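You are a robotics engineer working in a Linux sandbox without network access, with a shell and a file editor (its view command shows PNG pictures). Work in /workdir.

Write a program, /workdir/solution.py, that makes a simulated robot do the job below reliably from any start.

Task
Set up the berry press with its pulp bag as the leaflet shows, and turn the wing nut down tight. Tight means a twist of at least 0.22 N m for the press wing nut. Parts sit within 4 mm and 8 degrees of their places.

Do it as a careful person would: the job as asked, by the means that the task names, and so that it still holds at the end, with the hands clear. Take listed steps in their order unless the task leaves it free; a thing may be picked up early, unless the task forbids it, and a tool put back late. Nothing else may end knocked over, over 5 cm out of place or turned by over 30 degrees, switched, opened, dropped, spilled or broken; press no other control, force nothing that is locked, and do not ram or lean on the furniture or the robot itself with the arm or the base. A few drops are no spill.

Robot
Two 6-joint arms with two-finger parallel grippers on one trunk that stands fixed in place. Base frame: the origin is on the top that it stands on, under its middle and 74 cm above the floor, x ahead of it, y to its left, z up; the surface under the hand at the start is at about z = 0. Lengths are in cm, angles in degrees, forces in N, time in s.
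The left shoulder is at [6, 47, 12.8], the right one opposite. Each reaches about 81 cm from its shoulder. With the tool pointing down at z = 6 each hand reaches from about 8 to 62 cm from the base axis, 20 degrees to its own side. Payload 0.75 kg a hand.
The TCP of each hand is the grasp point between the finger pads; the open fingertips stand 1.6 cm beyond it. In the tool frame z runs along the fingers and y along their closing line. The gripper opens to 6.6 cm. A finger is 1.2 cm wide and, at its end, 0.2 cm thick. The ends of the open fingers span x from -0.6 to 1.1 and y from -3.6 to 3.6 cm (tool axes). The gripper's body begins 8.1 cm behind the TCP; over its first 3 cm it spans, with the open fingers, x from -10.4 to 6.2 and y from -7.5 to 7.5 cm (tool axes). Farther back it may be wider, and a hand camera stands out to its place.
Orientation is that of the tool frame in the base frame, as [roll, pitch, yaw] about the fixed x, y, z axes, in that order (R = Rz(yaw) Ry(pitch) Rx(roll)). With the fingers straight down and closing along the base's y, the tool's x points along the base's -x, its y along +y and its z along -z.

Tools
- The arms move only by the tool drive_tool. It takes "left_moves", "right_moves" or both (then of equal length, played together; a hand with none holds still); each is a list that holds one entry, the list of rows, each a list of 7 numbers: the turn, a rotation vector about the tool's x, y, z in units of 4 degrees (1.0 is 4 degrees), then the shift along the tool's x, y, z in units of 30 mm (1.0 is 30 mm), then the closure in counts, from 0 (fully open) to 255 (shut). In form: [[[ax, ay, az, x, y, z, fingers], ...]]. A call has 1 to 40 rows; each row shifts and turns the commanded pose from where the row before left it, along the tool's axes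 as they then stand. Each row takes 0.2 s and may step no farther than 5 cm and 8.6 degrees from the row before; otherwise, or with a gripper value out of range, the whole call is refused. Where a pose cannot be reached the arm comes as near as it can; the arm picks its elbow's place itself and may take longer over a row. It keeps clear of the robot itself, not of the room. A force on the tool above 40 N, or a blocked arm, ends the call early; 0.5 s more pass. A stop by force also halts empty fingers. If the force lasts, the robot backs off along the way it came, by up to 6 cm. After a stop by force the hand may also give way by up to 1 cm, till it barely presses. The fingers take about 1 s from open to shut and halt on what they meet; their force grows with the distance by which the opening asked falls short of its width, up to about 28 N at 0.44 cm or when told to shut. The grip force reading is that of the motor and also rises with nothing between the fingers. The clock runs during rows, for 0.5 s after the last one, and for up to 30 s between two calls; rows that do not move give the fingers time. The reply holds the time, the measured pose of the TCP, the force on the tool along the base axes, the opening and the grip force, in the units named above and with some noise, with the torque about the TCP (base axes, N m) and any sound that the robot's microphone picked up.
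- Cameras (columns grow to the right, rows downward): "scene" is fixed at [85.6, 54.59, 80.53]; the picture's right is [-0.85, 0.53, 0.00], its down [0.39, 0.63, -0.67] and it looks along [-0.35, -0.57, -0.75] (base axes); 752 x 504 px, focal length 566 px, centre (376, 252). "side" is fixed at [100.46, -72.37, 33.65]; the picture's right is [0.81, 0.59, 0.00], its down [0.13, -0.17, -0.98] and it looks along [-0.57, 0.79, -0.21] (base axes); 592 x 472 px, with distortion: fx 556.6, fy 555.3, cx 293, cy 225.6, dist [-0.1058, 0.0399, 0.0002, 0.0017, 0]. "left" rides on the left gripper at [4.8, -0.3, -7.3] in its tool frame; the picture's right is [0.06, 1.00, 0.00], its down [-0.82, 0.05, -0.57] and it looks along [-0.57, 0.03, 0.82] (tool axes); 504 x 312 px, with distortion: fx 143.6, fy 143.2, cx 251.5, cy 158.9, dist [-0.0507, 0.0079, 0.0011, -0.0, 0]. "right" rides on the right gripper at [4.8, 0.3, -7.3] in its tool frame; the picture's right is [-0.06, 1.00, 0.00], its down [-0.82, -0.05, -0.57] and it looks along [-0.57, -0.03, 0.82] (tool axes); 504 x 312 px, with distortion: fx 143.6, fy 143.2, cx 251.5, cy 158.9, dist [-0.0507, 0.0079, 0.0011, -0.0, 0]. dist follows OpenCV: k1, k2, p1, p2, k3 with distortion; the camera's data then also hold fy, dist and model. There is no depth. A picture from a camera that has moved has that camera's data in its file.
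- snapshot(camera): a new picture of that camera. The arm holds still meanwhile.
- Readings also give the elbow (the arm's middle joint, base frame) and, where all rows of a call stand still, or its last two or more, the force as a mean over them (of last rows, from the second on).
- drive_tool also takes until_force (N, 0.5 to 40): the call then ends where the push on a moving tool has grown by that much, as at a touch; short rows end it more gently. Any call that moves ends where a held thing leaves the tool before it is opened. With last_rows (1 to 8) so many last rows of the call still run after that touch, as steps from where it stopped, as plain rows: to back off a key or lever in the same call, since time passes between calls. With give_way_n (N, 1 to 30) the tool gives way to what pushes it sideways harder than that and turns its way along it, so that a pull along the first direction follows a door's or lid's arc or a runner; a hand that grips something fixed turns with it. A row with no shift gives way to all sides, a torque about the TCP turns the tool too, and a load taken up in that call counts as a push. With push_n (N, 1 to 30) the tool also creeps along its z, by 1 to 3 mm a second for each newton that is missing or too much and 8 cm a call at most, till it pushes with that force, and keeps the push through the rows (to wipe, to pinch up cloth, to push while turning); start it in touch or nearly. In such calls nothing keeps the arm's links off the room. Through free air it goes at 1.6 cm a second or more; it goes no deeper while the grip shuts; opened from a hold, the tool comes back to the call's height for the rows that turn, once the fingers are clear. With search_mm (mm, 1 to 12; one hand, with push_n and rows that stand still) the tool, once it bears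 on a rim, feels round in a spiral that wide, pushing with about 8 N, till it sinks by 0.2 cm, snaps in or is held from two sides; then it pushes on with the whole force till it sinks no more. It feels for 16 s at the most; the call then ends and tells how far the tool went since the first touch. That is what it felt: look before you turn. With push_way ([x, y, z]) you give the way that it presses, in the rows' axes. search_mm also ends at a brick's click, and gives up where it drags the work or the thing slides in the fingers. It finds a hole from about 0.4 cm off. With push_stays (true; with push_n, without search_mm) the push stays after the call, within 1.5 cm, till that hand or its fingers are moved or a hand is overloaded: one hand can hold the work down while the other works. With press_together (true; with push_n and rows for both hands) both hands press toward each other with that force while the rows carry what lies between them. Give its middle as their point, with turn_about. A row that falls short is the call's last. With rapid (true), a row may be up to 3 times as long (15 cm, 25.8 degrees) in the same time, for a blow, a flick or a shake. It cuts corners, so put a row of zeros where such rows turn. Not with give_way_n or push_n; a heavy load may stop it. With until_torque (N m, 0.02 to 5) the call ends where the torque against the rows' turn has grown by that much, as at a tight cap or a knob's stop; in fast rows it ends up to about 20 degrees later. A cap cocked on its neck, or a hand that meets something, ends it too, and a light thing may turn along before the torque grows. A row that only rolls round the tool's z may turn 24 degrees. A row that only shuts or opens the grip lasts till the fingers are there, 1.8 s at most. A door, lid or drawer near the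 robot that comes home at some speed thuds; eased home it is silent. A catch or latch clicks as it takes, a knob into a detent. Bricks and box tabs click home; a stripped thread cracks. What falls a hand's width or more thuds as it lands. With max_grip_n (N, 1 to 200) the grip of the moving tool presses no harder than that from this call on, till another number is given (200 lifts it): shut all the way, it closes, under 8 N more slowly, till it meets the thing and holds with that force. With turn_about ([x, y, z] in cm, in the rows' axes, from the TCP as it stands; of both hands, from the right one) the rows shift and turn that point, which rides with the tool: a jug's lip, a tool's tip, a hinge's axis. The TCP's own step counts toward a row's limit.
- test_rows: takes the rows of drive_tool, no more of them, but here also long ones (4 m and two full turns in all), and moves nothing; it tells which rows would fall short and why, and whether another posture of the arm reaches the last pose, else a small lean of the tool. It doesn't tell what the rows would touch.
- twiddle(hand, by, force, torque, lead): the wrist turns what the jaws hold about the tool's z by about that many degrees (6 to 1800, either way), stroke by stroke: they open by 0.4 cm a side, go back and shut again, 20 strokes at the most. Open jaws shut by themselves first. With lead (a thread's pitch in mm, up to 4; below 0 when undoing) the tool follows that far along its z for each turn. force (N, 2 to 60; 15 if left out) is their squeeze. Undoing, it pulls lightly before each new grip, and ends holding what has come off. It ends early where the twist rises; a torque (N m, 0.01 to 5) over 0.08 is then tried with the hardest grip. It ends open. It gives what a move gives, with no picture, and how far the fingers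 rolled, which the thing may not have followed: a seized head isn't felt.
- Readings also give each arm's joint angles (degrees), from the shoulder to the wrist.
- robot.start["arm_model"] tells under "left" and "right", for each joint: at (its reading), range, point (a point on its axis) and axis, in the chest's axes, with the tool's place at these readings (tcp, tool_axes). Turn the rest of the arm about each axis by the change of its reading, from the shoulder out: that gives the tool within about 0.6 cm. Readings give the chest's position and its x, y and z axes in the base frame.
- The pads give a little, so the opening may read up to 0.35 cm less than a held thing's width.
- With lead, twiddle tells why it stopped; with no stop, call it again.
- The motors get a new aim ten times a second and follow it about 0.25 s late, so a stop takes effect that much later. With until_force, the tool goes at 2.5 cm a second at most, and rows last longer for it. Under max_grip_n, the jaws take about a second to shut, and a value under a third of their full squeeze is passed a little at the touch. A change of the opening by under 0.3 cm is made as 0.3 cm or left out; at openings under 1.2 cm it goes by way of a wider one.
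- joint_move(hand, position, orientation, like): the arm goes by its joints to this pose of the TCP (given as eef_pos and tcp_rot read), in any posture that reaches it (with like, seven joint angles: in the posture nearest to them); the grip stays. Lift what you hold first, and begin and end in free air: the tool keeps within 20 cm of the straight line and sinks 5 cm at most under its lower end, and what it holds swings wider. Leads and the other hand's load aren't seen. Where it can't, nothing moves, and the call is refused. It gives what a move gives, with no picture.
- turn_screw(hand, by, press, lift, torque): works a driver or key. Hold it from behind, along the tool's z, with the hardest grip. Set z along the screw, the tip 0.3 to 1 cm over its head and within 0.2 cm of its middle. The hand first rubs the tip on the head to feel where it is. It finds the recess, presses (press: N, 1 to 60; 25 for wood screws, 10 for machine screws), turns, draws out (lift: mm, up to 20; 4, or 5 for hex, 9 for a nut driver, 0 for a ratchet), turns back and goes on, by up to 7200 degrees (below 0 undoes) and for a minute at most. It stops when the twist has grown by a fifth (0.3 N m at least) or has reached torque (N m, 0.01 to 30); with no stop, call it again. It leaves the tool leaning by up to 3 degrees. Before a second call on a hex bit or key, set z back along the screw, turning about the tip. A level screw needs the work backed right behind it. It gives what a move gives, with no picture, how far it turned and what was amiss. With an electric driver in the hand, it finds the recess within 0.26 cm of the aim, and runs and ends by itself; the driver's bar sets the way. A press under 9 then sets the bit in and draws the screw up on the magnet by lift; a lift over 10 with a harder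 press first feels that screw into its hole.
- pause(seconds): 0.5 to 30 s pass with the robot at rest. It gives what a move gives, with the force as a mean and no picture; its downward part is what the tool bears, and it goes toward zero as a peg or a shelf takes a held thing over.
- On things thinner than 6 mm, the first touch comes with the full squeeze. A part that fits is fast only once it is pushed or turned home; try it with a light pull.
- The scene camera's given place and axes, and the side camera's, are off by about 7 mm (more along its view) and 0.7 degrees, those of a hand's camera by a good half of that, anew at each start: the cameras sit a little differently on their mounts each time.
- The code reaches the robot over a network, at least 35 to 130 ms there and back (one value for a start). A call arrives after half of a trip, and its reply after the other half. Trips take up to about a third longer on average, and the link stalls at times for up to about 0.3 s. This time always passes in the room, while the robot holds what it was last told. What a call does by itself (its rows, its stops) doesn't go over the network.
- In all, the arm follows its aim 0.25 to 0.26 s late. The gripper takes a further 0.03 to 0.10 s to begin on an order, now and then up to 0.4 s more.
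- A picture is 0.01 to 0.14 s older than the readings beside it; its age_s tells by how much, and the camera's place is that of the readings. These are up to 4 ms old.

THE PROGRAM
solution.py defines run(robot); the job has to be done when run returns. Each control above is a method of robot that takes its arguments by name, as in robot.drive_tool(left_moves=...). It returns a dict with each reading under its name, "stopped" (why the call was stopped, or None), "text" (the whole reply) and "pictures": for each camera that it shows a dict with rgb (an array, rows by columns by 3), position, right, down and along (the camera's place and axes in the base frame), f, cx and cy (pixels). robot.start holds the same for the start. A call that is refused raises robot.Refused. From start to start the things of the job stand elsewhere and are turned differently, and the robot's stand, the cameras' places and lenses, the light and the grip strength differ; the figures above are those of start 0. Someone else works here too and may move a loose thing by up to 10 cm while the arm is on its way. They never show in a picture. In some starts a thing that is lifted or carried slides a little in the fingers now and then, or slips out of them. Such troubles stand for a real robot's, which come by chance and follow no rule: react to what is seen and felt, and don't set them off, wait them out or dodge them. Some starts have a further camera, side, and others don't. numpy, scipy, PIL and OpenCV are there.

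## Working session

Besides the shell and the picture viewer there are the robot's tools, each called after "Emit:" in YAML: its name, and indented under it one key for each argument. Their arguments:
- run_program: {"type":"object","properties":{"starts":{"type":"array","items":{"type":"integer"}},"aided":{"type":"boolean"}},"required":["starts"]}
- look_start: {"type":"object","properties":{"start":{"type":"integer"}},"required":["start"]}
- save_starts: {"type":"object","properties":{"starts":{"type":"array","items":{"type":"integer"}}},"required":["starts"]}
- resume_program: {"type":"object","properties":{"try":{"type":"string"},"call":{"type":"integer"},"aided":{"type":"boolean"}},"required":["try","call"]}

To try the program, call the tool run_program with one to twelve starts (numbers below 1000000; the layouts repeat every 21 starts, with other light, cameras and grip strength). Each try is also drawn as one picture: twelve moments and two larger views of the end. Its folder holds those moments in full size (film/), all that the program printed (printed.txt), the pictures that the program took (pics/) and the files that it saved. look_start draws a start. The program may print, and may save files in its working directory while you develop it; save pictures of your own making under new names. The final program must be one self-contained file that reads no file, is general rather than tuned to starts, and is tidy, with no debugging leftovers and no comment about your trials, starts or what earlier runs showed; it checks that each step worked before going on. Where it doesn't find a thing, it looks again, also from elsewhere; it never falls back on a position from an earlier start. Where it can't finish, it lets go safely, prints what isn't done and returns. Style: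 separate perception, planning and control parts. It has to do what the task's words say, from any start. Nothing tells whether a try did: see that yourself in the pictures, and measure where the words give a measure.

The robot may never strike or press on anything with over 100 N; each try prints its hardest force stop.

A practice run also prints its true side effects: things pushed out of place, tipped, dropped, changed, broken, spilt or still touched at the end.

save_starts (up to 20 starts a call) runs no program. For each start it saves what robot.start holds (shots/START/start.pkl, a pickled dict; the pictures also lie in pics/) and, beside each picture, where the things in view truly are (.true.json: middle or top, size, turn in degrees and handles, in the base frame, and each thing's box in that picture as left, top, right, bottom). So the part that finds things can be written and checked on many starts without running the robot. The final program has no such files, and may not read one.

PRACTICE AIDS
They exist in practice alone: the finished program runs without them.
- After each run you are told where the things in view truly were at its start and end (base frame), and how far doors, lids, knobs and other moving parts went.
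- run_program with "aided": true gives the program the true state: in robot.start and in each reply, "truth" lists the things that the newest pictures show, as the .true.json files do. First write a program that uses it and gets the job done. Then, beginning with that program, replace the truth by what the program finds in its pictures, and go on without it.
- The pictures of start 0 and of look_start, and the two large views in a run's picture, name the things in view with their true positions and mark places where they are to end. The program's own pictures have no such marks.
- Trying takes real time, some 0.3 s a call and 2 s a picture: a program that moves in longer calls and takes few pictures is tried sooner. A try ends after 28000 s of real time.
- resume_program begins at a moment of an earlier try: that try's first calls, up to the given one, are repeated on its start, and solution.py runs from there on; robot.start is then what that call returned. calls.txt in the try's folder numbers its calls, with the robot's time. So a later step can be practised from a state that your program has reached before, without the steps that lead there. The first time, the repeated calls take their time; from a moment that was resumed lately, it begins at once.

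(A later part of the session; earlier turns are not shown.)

Emit:
run_program:
  starts: [2011,2012,2013,2014,2015,2016,2017,2018,2019,2020]

```text
start 2011: the program ran to its end; ended at 1366 s after 1055 calls; force stops 0; side effects: none; picture: runs/053_start2011/film.png
truly, at the start (base frame, cm): berry press base middle [42.0, 1.0, 9.3], turned 94.0 degrees; drain grate middle [59.9, -10.0, 2.2], turned -148.0 degrees; berry pulp bag middle [57.8, -30.8, 2.9], turned 27.0 degrees; slatted press drum middle [41.3, -18.7, 4.4], turned 177.0 degrees; half-round press plate middle [33.6, 17.4, 2.5], turned 94.0 degrees; press block middle [38.0, 27.0, 1.9], turned 96.0 degrees; half-round press plate middle [44.9, 19.1, 2.5], turned -65.0 degrees; press block middle [34.9, 35.2, 1.8], turned 135.0 degrees; press yoke middle [60.9, 17.0, 2.2], turned -94.0 degrees; thrust ring middle [54.7, 1.0, 1.4], turned 0.0 degrees; press wing nut middle [60.1, 35.7, 2.3], turned -79.0 degrees; leaflet middle [20.2, -0.7, 14.2], turned 94.0 degrees; project board middle [36.6, 0.6, 0.5], turned 94.0 degrees
truly, at the end (base frame, cm): berry press base middle [42.0, 1.0, 9.3], turned 94.0 degrees; berry pulp bag middle [42.0, 1.0, 6.3], turned 63.0 degrees; slatted press drum middle [42.0, 1.0, 7.2], turned 91.0 degrees; half-round press plate middle [39.4, 0.8, 9.9], turned 94.0 degrees; press block middle [42.2, -1.1, 11.9], turned -86.0 degrees; half-round press plate middle [44.7, 1.2, 9.9], turned -86.0 degrees; press block middle [41.8, 3.1, 11.9], turned 95.0 degrees; press yoke middle [41.9, 1.0, 13.6], turned -86.0 degrees; thrust ring middle [42.0, 0.9, 15.4], turned -12.0 degrees; press wing nut middle [42.0, 1.0, 17.3], turned -114.0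 degrees; project board middle [36.6, 0.6, 0.5], turned 94.0 degrees; leaflet middle [20.2, -0.7, 14.2], turned 94.0 degrees
The press is set up and its wing nut is tight.

start 2012: the program ran to its end; ended at 1366 s after 1037 calls; force stops 0; side effects: none; picture: runs/053_start2012/film.png
truly, at the start (base frame, cm): berry press base middle [43.2, 0.4, 9.3], turned 95.0 degrees; drain grate middle [57.5, -9.9, 2.2], turned 95.0 degrees; berry pulp bag middle [55.8, -32.4, 2.9], turned 83.0 degrees; slatted press drum middle [42.4, -19.5, 4.4], turned -81.0 degrees; half-round press plate middle [34.7, 16.8, 2.5], turned 95.0 degrees; press block middle [39.0, 26.4, 1.9], turned 97.0 degrees; half-round press plate middle [44.9, 17.6, 2.5], turned -85.0 degrees; press block middle [35.5, 32.7, 1.9], turned -61.0 degrees; press yoke middle [62.4, 17.4, 2.2], turned -97.0 degrees; thrust ring middle [62.4, 3.8, 1.4], turned 7.0 degrees; press wing nut middle [28.0, 30.5, 2.3], turned -74.0 degrees; leaflet middle [21.4, -1.3, 14.2], turned 95.0 degrees; project board middle [37.7, 0.0, 0.5], turned 95.0 degrees
truly, at the end (base frame, cm): berry press base middle [43.2, 0.4, 9.3], turned 94.0 degrees; berry pulp bag middle [43.1, 0.3, 6.3], turned 81.0 degrees; slatted press drum middle [43.3, 0.4, 7.2], turned -170.0 degrees; half-round press plate middle [40.5, 0.2, 9.9], turned 94.0 degrees; press block middle [43.1, 2.5, 11.9], turned -85.0 degrees; half-round press plate middle [45.9, 0.6, 9.9], turned -86.0 degrees; press block middle [43.3, -1.7, 11.9], turned -85.0 degrees; press yoke middle [43.2, 0.5, 13.6], turned -85.0 degrees; thrust ring middle [43.2, 0.4, 15.4], turned -20.0 degrees; press wing nut middle [43.2, 0.4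, 17.3], turned -127.0 degrees; leaflet middle [21.4, -1.3, 14.2], turned 95.0 degrees; project board middle [37.7, 0.0, 0.5], turned 95.0 degrees
The press is set up and its wing nut is tight.

start 2013: the program ran to its end; ended at 1193 s after 974 calls; force stops 0; side effects: none; picture: runs/053_start2013/film.png
truly, at the start (base frame, cm): berry press base middle [43.2, 4.1, 9.3], turned 93.0 degrees; drain grate middle [60.9, 0.3, 2.2], turned -129.0 degrees; berry pulp bag middle [58.2, -27.7, 2.9], turned -89.0 degrees; slatted press drum middle [42.0, -15.6, 4.4], turned -113.0 degrees; half-round press plate middle [35.2, 20.7, 2.5], turned 93.0 degrees; press block middle [28.6, 29.7, 1.9], turned 93.0 degrees; half-round press plate middle [45.4, 21.3, 2.5], turned -87.0 degrees; press block middle [46.9, 38.0, 1.9], turned 136.0 degrees; press yoke middle [54.8, 22.5, 2.2], turned -142.0 degrees; thrust ring middle [46.4, 30.4, 1.4], turned 54.0 degrees; press wing nut middle [60.0, 37.7, 2.3], turned -99.0 degrees; leaflet middle [21.4, 2.9, 14.2], turned 93.0 degrees; project board middle [37.7, 3.8, 0.5], turned 93.0 degrees
truly, at the end (base frame, cm): berry press base middle [43.2, 4.1, 9.3], turned 93.0 degrees; berry pulp bag middle [43.1, 4.1, 6.3], turned -51.0 degrees; slatted press drum middle [43.1, 4.1, 7.2], turned -159.0 degrees; half-round press plate middle [40.7, 4.0, 9.9], turned 93.0 degrees; press block middle [43.3, 2.1, 11.9], turned -87.0 degrees; half-round press plate middle [45.8, 4.3, 9.9], turned -87.0 degrees; press block middle [43.1, 6.3, 11.9], turned -87.0 degrees; press yoke middle [43.1, 4.1, 13.6], turned -87.0 degrees; thrust ring middle [43.1, 4.1, 15.4], turned 5.0 degrees; press wing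 nut middle [43.2, 4.1, 17.3], turned -118.0 degrees; project board middle [37.7, 3.8, 0.5], turned 93.0 degrees; leaflet middle [21.4, 2.9, 14.2], turned 93.0 degrees
The press is set up and its wing nut is tight.

start 2014: the program ran to its end; ended at 1302 s after 1054 calls; force stops 0; side effects: none; picture: runs/053_start2014/film.png
truly, at the start (base frame, cm): berry press base middle [42.5, 3.0, 9.3], turned 96.0 degrees; drain grate middle [60.5, 2.9, 2.2], turned -38.0 degrees; berry pulp bag middle [57.7, -18.7, 2.9], turned 176.0 degrees; slatted press drum middle [41.4, -18.3, 4.4], turned 96.0 degrees; half-round press plate middle [33.5, 19.1, 2.5], turned 96.0 degrees; press block middle [37.5, 28.8, 1.9], turned 98.0 degrees; half-round press plate middle [43.7, 20.2, 2.5], turned -84.0 degrees; press block middle [45.2, 36.2, 1.9], turned -8.0 degrees; press yoke middle [55.7, 24.4, 2.2], turned -153.0 degrees; thrust ring middle [57.5, 14.5, 1.4], turned 137.0 degrees; press wing nut middle [54.7, 36.7, 2.3], turned -121.0 degrees; leaflet middle [20.7, 0.5, 14.2], turned 96.0 degrees; project board middle [37.0, 2.4, 0.5], turned 96.0 degrees
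truly, at the end (base frame, cm): berry press base middle [42.4, 3.0, 9.3], turned 96.0 degrees; berry pulp bag middle [42.3, 2.9, 6.3], turned 161.0 degrees; slatted press drum middle [42.4, 3.0, 7.2], turned 6.0 degrees; half-round press plate middle [39.8, 2.9, 9.9], turned 96.0 degrees; press block middle [42.6, 1.0, 11.9], turned -84.0 degrees; half-round press plate middle [45.0, 3.5, 9.9], turned -83.0 degrees; press block middle [42.1, 5.2, 11.9], turned -84.0 degrees; press yoke middle [42.3, 3.0, 13.6], turned 96.0 degrees; thrust ring middle [42.4, 3.0, 15.4], turned 121.0 degrees; press wing nut middle [42.4, 3.0, 17.3], turned -148.0 degrees; project board middle [37.0, 2.4, 0.5], turned 96.0 degrees; leaflet middle [20.7, 0.5, 14.2], turned 96.0 degrees
Setback: the left hand is empty
The press is set up and its wing nut is tight.

start 2015: the program ran to its end; ended at 1491 s after 1198 calls; force stops 0; side effects: none; picture: runs/053_start2015/film.png
truly, at the start (base frame, cm): berry press base middle [46.2, -3.1, 9.3], turned 84.0 degrees; drain grate middle [62.8, -7.0, 2.2], turned 148.0 degrees; berry pulp bag middle [55.5, -33.9, 2.9], turned -34.0 degrees; slatted press drum middle [40.7, -23.7, 4.4], turned 84.0 degrees; half-round press plate middle [40.8, 14.5, 2.5], turned 84.0 degrees; press block middle [46.8, 23.2, 1.9], turned 86.0 degrees; half-round press plate middle [51.0, 13.5, 2.5], turned -96.0 degrees; press block middle [39.1, 26.4, 1.9], turned 160.0 degrees; press yoke middle [63.1, 27.4, 2.2], turned -24.0 degrees; thrust ring middle [67.0, 20.6, 1.4], turned 21.0 degrees; press wing nut middle [46.6, 27.3, 2.3], turned -3.0 degrees; leaflet middle [24.4, -1.0, 14.2], turned 84.0 degrees; project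 board middle [40.7, -2.6, 0.5], turned 84.0 degrees
truly, at the end (base frame, cm): berry press base middle [46.1, -2.9, 9.3], turned 85.0 degrees; berry pulp bag middle [46.0, -3.0, 6.3], turned 15.0 degrees; slatted press drum middle [46.1, -2.9, 7.2], turned 73.0 degrees; half-round press plate middle [43.4, -2.8, 9.9], turned 85.0 degrees; press block middle [45.9, -5.1, 11.9], turned -95.0 degrees; half-round press plate middle [48.8, -3.3, 9.9], turned -95.0 degrees; press block middle [46.4, -0.9, 11.9], turned -95.0 degrees; press yoke middle [46.2, -2.9, 13.6], turned -95.0 degrees; thrust ring middle [46.2, -3.0, 15.4], turned -16.0 degrees; press wing nut middle [46.1, -2.9, 17.3], turned -103.0 degrees; leaflet middle [24.4, -1.0, 14.2], turned 84.0 degrees; project board middle [40.7, -2.5, 0.5], turned 84.0 degrees
Setback: the bag isn't where it was
Setback: the right hand is empty
The press is set up and its wing nut is tight.

start 2016: the program ran to its end; ended at 1272 s after 1043 calls; force stops 0; side effects: none; picture: runs/053_start2016/film.png
truly, at the start (base frame, cm): berry press base middle [40.2, -1.3, 9.3], turned 87.0 degrees; drain grate middle [53.1, -13.5, 2.2], turned 87.0 degrees; berry pulp bag middle [51.0, -31.5, 2.9], turned 25.0 degrees; slatted press drum middle [35.6, -22.1, 4.4], turned 87.0 degrees; half-round press plate middle [33.9, 16.0, 2.5], turned 87.0 degrees; press block middle [39.5, 25.0, 1.9], turned 89.0 degrees; half-round press plate middle [52.3, 15.6, 2.5], turned 103.0 degrees; press block middle [29.7, 29.8, 1.9], turned -81.0 degrees; press yoke middle [57.2, -2.7, 2.2], turned 30.0 degrees; thrust ring middle [41.1, 31.1, 1.4], turned -81.0 degrees; press wing nut middle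 [50.6, 34.9, 1.7], turned -98.0 degrees; leaflet middle [18.3, -0.2, 14.2], turned 87.0 degrees; project board middle [34.7, -1.0, 0.5], turned 87.0 degrees
truly, at the end (base frame, cm): berry press base middle [40.1, -1.1, 9.3], turned 87.0 degrees; berry pulp bag middle [40.1, -1.2, 6.3], turned 12.0 degrees; slatted press drum middle [40.1, -1.1, 7.2], turned 95.0 degrees; half-round press plate middle [42.7, -1.3, 9.9], turned -93.0 degrees; press block middle [40.2, 0.9, 11.9], turned -93.0 degrees; half-round press plate middle [37.4, -1.1, 9.9], turned 87.0 degrees; press block middle [39.9, -3.2, 11.9], turned 87.0 degrees; press yoke middle [40.0, -1.2, 13.6], turned 87.0 degrees; thrust ring middle [40.1, -1.1, 15.4], turned -53.0 degrees; press wing nut middle [40.1, -1.1, 17.3], turned 5.0 degrees; project board middle [34.7, -1.1, 0.5], turned 87.0 degrees; leaflet middle [18.3, -0.2, 14.2], turned 87.0 degrees
The press is set up and its wing nut is tight.

start 2017: the program ran to its end; ended at 1483 s after 1107 calls; force stops 0; side effects: none; picture: runs/053_start2017/film.png
truly, at the start (base frame, cm): berry press base middle [51.0, 1.3, 9.3], turned 97.0 degrees; drain grate middle [62.5, -12.2, 2.2], turned 100.0 degrees; berry pulp bag middle [63.2, -32.5, 2.7], turned -7.0 degrees; slatted press drum middle [50.0, -20.0, 4.4], turned 97.0 degrees; half-round press plate middle [41.9, 17.3, 2.5], turned 97.0 degrees; press block middle [45.8, 27.1, 1.9], turned 99.0 degrees; half-round press plate middle [64.8, 21.4, 2.5], turned -29.0 degrees; press block middle [46.4, 36.5, 1.7], turned 4.0 degrees; press yoke middle [59.5, 32.5, 2.2], turned -145.0 degrees; thrust ring middle [53.4, 15.1, 1.4], turned -121.0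 degrees; press wing nut middle [36.2, 32.6, 2.3], turned 107.0 degrees; leaflet middle [29.2, -1.3, 14.2], turned 97.0 degrees; project board middle [45.5, 0.6, 0.5], turned 97.0 degrees
truly, at the end (base frame, cm): berry press base middle [50.9, 1.4, 9.3], turned 97.0 degrees; berry pulp bag middle [51.0, 1.2, 6.3], turned 48.0 degrees; slatted press drum middle [51.0, 1.5, 7.2], turned 37.0 degrees; half-round press plate middle [48.3, 1.1, 9.9], turned 97.0 degrees; press block middle [51.3, -0.7, 11.9], turned -83.0 degrees; half-round press plate middle [53.6, 1.7, 9.9], turned -83.0 degrees; press block middle [50.8, 3.4, 11.9], turned 97.0 degrees; press yoke middle [51.0, 1.3, 13.6], turned -83.0 degrees; thrust ring middle [51.0, 1.3, 15.4], turned -77.0 degrees; press wing nut middle [50.9, 1.4, 17.3], turned 102.0 degrees; leaflet middle [29.3, -1.3, 14.2], turned 97.0 degrees; project board middle [45.5, 0.6, 0.5], turned 97.0 degrees
Setback: the bag isn't where it was
The press is set up and its wing nut is tight.

start 2018: the program ran to its end; ended at 1093 s after 983 calls; force stops 0; side effects: none; picture: runs/053_start2018/film.png
truly, at the start (base frame, cm): berry press base middle [39.8, -0.5, 9.3], turned 84.0 degrees; drain grate middle [51.9, -13.4, 2.2], turned 84.0 degrees; berry pulp bag middle [48.4, -35.5, 2.9], turned -170.0 degrees; slatted press drum middle [34.0, -21.0, 4.4], turned 84.0 degrees; half-round press plate middle [34.6, 17.2, 2.5], turned 84.0 degrees; press block middle [40.7, 25.8, 1.9], turned 86.0 degrees; half-round press plate middle [45.2, 34.6, 2.3], turned -102.0 degrees; press block middle [58.0, 20.3, 1.9], turned 90.0 degrees; press yoke middle [46.8, 17.0, 2.2], turned -101.0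 degrees; thrust ring middle [58.7, -1.0, 1.4], turned -81.0 degrees; press wing nut middle [56.2, 33.7, 1.8], turned -76.0 degrees; leaflet middle [18.0, 2.0, 14.2], turned 84.0 degrees; project board middle [34.3, 0.1, 0.5], turned 84.0 degrees
truly, at the end (base frame, cm): berry press base middle [39.8, -0.5, 9.3], turned 84.0 degrees; berry pulp bag middle [39.8, -0.6, 6.3], turned 126.0 degrees; slatted press drum middle [39.8, -0.4, 7.2], turned 10.0 degrees; half-round press plate middle [34.6, 17.2, 2.5], turned 84.0 degrees; press block middle [40.7, 25.8, 1.9], turned 86.0 degrees; half-round press plate middle [54.5, 10.0, 2.5], turned 100.0 degrees; press block middle [58.0, 20.3, 1.9], turned 90.0 degrees; press yoke middle [46.8, 17.0, 2.2], turned -101.0 degrees; thrust ring middle [58.7, -1.0, 1.4], turned -81.0 degrees; press wing nut middle [56.2, 33.7, 1.8], turned -76.0 degrees; leaflet middle [18.1, 2.0, 14.2], turned 84.0 degrees; project board middle [34.3, 0.1, 0.5], turned 84.0 degrees
Setback: the plate isn't where it was
Setback: the left arm has no clear route
Setback: the left arm has no clear route
Setback: the left arm has no clear route
Setback: the left arm has no clear route
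Setback: the left arm has no clear route
Setback: the left arm has no clear route
Setback: the left arm has no clear route
Setback: the left arm has no clear route
Setback: the left arm has no clear route
Setback: the left arm has no clear route
Setback: the left arm has no clear route
Giving up: couldn't seat the plate
Not done: the plate isn't in its place; the plate isn't in its place; the block isn't in its place; the block isn't in its place; the yoke isn't in its place; the ring isn't in its place; the nut isn't in its place; the nut isn't tight

start 2019: the program ran to its end; ended at 1365 s after 1153 calls; force stops 0; side effects: none; picture: runs/053_start2019/film.png
truly, at the start (base frame, cm): berry press base middle [40.7, 0.8, 9.3], turned 93.0 degrees; drain grate middle [54.9, -10.0, 2.2], turned 93.0 degrees; berry pulp bag middle [60.0, -25.3, 2.9], turned 92.0 degrees; slatted press drum middle [40.6, -25.4, 4.4], turned 153.0 degrees; half-round press plate middle [32.7, 17.3, 2.5], turned 93.0 degrees; press block middle [37.3, 26.8, 1.9], turned 95.0 degrees; half-round press plate middle [42.9, 17.9, 2.5], turned -87.0 degrees; press block middle [26.1, 29.7, 1.9], turned 19.0 degrees; press yoke middle [54.0, 20.7, 2.2], turned -6.0 degrees; thrust ring middle [62.8, -0.2, 1.0], turned -90.0 degrees; press wing nut middle [58.9, 27.4, 2.3], turned 161.0 degrees; leaflet middle [18.9, -0.5, 14.2], turned 93.0 degrees; project board middle [35.2, 0.5, 0.5], turned 93.0 degrees
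truly, at the end (base frame, cm): berry press base middle [40.6, 0.6, 9.3], turned 93.0 degrees; berry pulp bag middle [40.7, 0.4, 6.3], turned 144.0 degrees; slatted press drum middle [40.6, 0.6, 7.2], turned 89.0 degrees; half-round press plate middle [38.0, 0.5, 9.9], turned 93.0 degrees; press block middle [40.4, 2.8, 11.9], turned -87.0 degrees; half-round press plate middle [43.3, 0.8, 9.9], turned -86.0 degrees; press block middle [40.6, -1.4, 11.9], turned 94.0 degrees; press yoke middle [40.6, 0.7, 13.6], turned -87.0 degrees; thrust ring middle [40.6, 0.5, 15.4], turned -8.0 degrees; press wing nut middle [40.6, 0.6, 17.3], turned 2.0 degrees; project board middle [35.2, 0.4, 0.5], turned 93.0 degrees; leaflet middle [18.9, -0.5, 14.2], turned 93.0 degrees
Setback: the plate isn't where it was
Setback: the left arm has no clear route
The press is set up and its wing nut is tight.

start 2020: the program ran to its end; ended at 1448 s after 1113 calls; force stops 0; side effects: none; picture: runs/053_start2020/film.png
truly, at the start (base frame, cm): berry press base middle [41.3, -1.9, 9.3], turned 91.0 degrees; drain grate middle [54.9, -13.2, 2.2], turned 91.0 degrees; berry pulp bag middle [58.1, -27.9, 2.9], turned -178.0 degrees; slatted press drum middle [38.1, -23.0, 4.4], turned 91.0 degrees; half-round press plate middle [33.9, 14.9, 2.5], turned 91.0 degrees; press block middle [38.9, 24.2, 1.9], turned 93.0 degrees; half-round press plate middle [44.1, 15.1, 2.5], turned -89.0 degrees; press block middle [57.8, 23.3, 1.9], turned 91.0 degrees; press yoke middle [60.0, 16.6, 2.2], turned -136.0 degrees; thrust ring middle [54.8, -3.2, 1.4], turned -38.0 degrees; press wing nut middle [55.2, 27.8, 2.3], turned 173.0 degrees; leaflet middle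 [19.4, -2.3, 14.2], turned 91.0 degrees; project board middle [35.8, -2.0, 0.5], turned 91.0 degrees
truly, at the end (base frame, cm): berry press base middle [41.3, -2.0, 9.3], turned 91.0 degrees; berry pulp bag middle [41.3, -2.1, 6.3], turned -93.0 degrees; slatted press drum middle [41.2, -1.9, 7.2], turned 71.0 degrees; half-round press plate middle [38.6, -2.1, 9.9], turned 91.0 degrees; press block middle [41.3, -4.1, 11.9], turned 91.0 degrees; half-round press plate middle [43.9, -2.0, 9.9], turned -89.0 degrees; press block middle [41.3, 0.1, 11.9], turned 91.0 degrees; press yoke middle [41.3, -2.1, 13.6], turned -89.0 degrees; thrust ring middle [41.3, -2.1, 15.4], turned -24.0 degrees; press wing nut middle [41.3, -2.0, 17.3], turned 68.0 degrees; project board middle [35.8, -2.0, 0.5], turned 91.0 degrees; leaflet middle [19.4, -2.3, 14.2], turned 91.0 degrees
Setback: the drum isn't where it was
The press is set up and its wing nut is tight.
```

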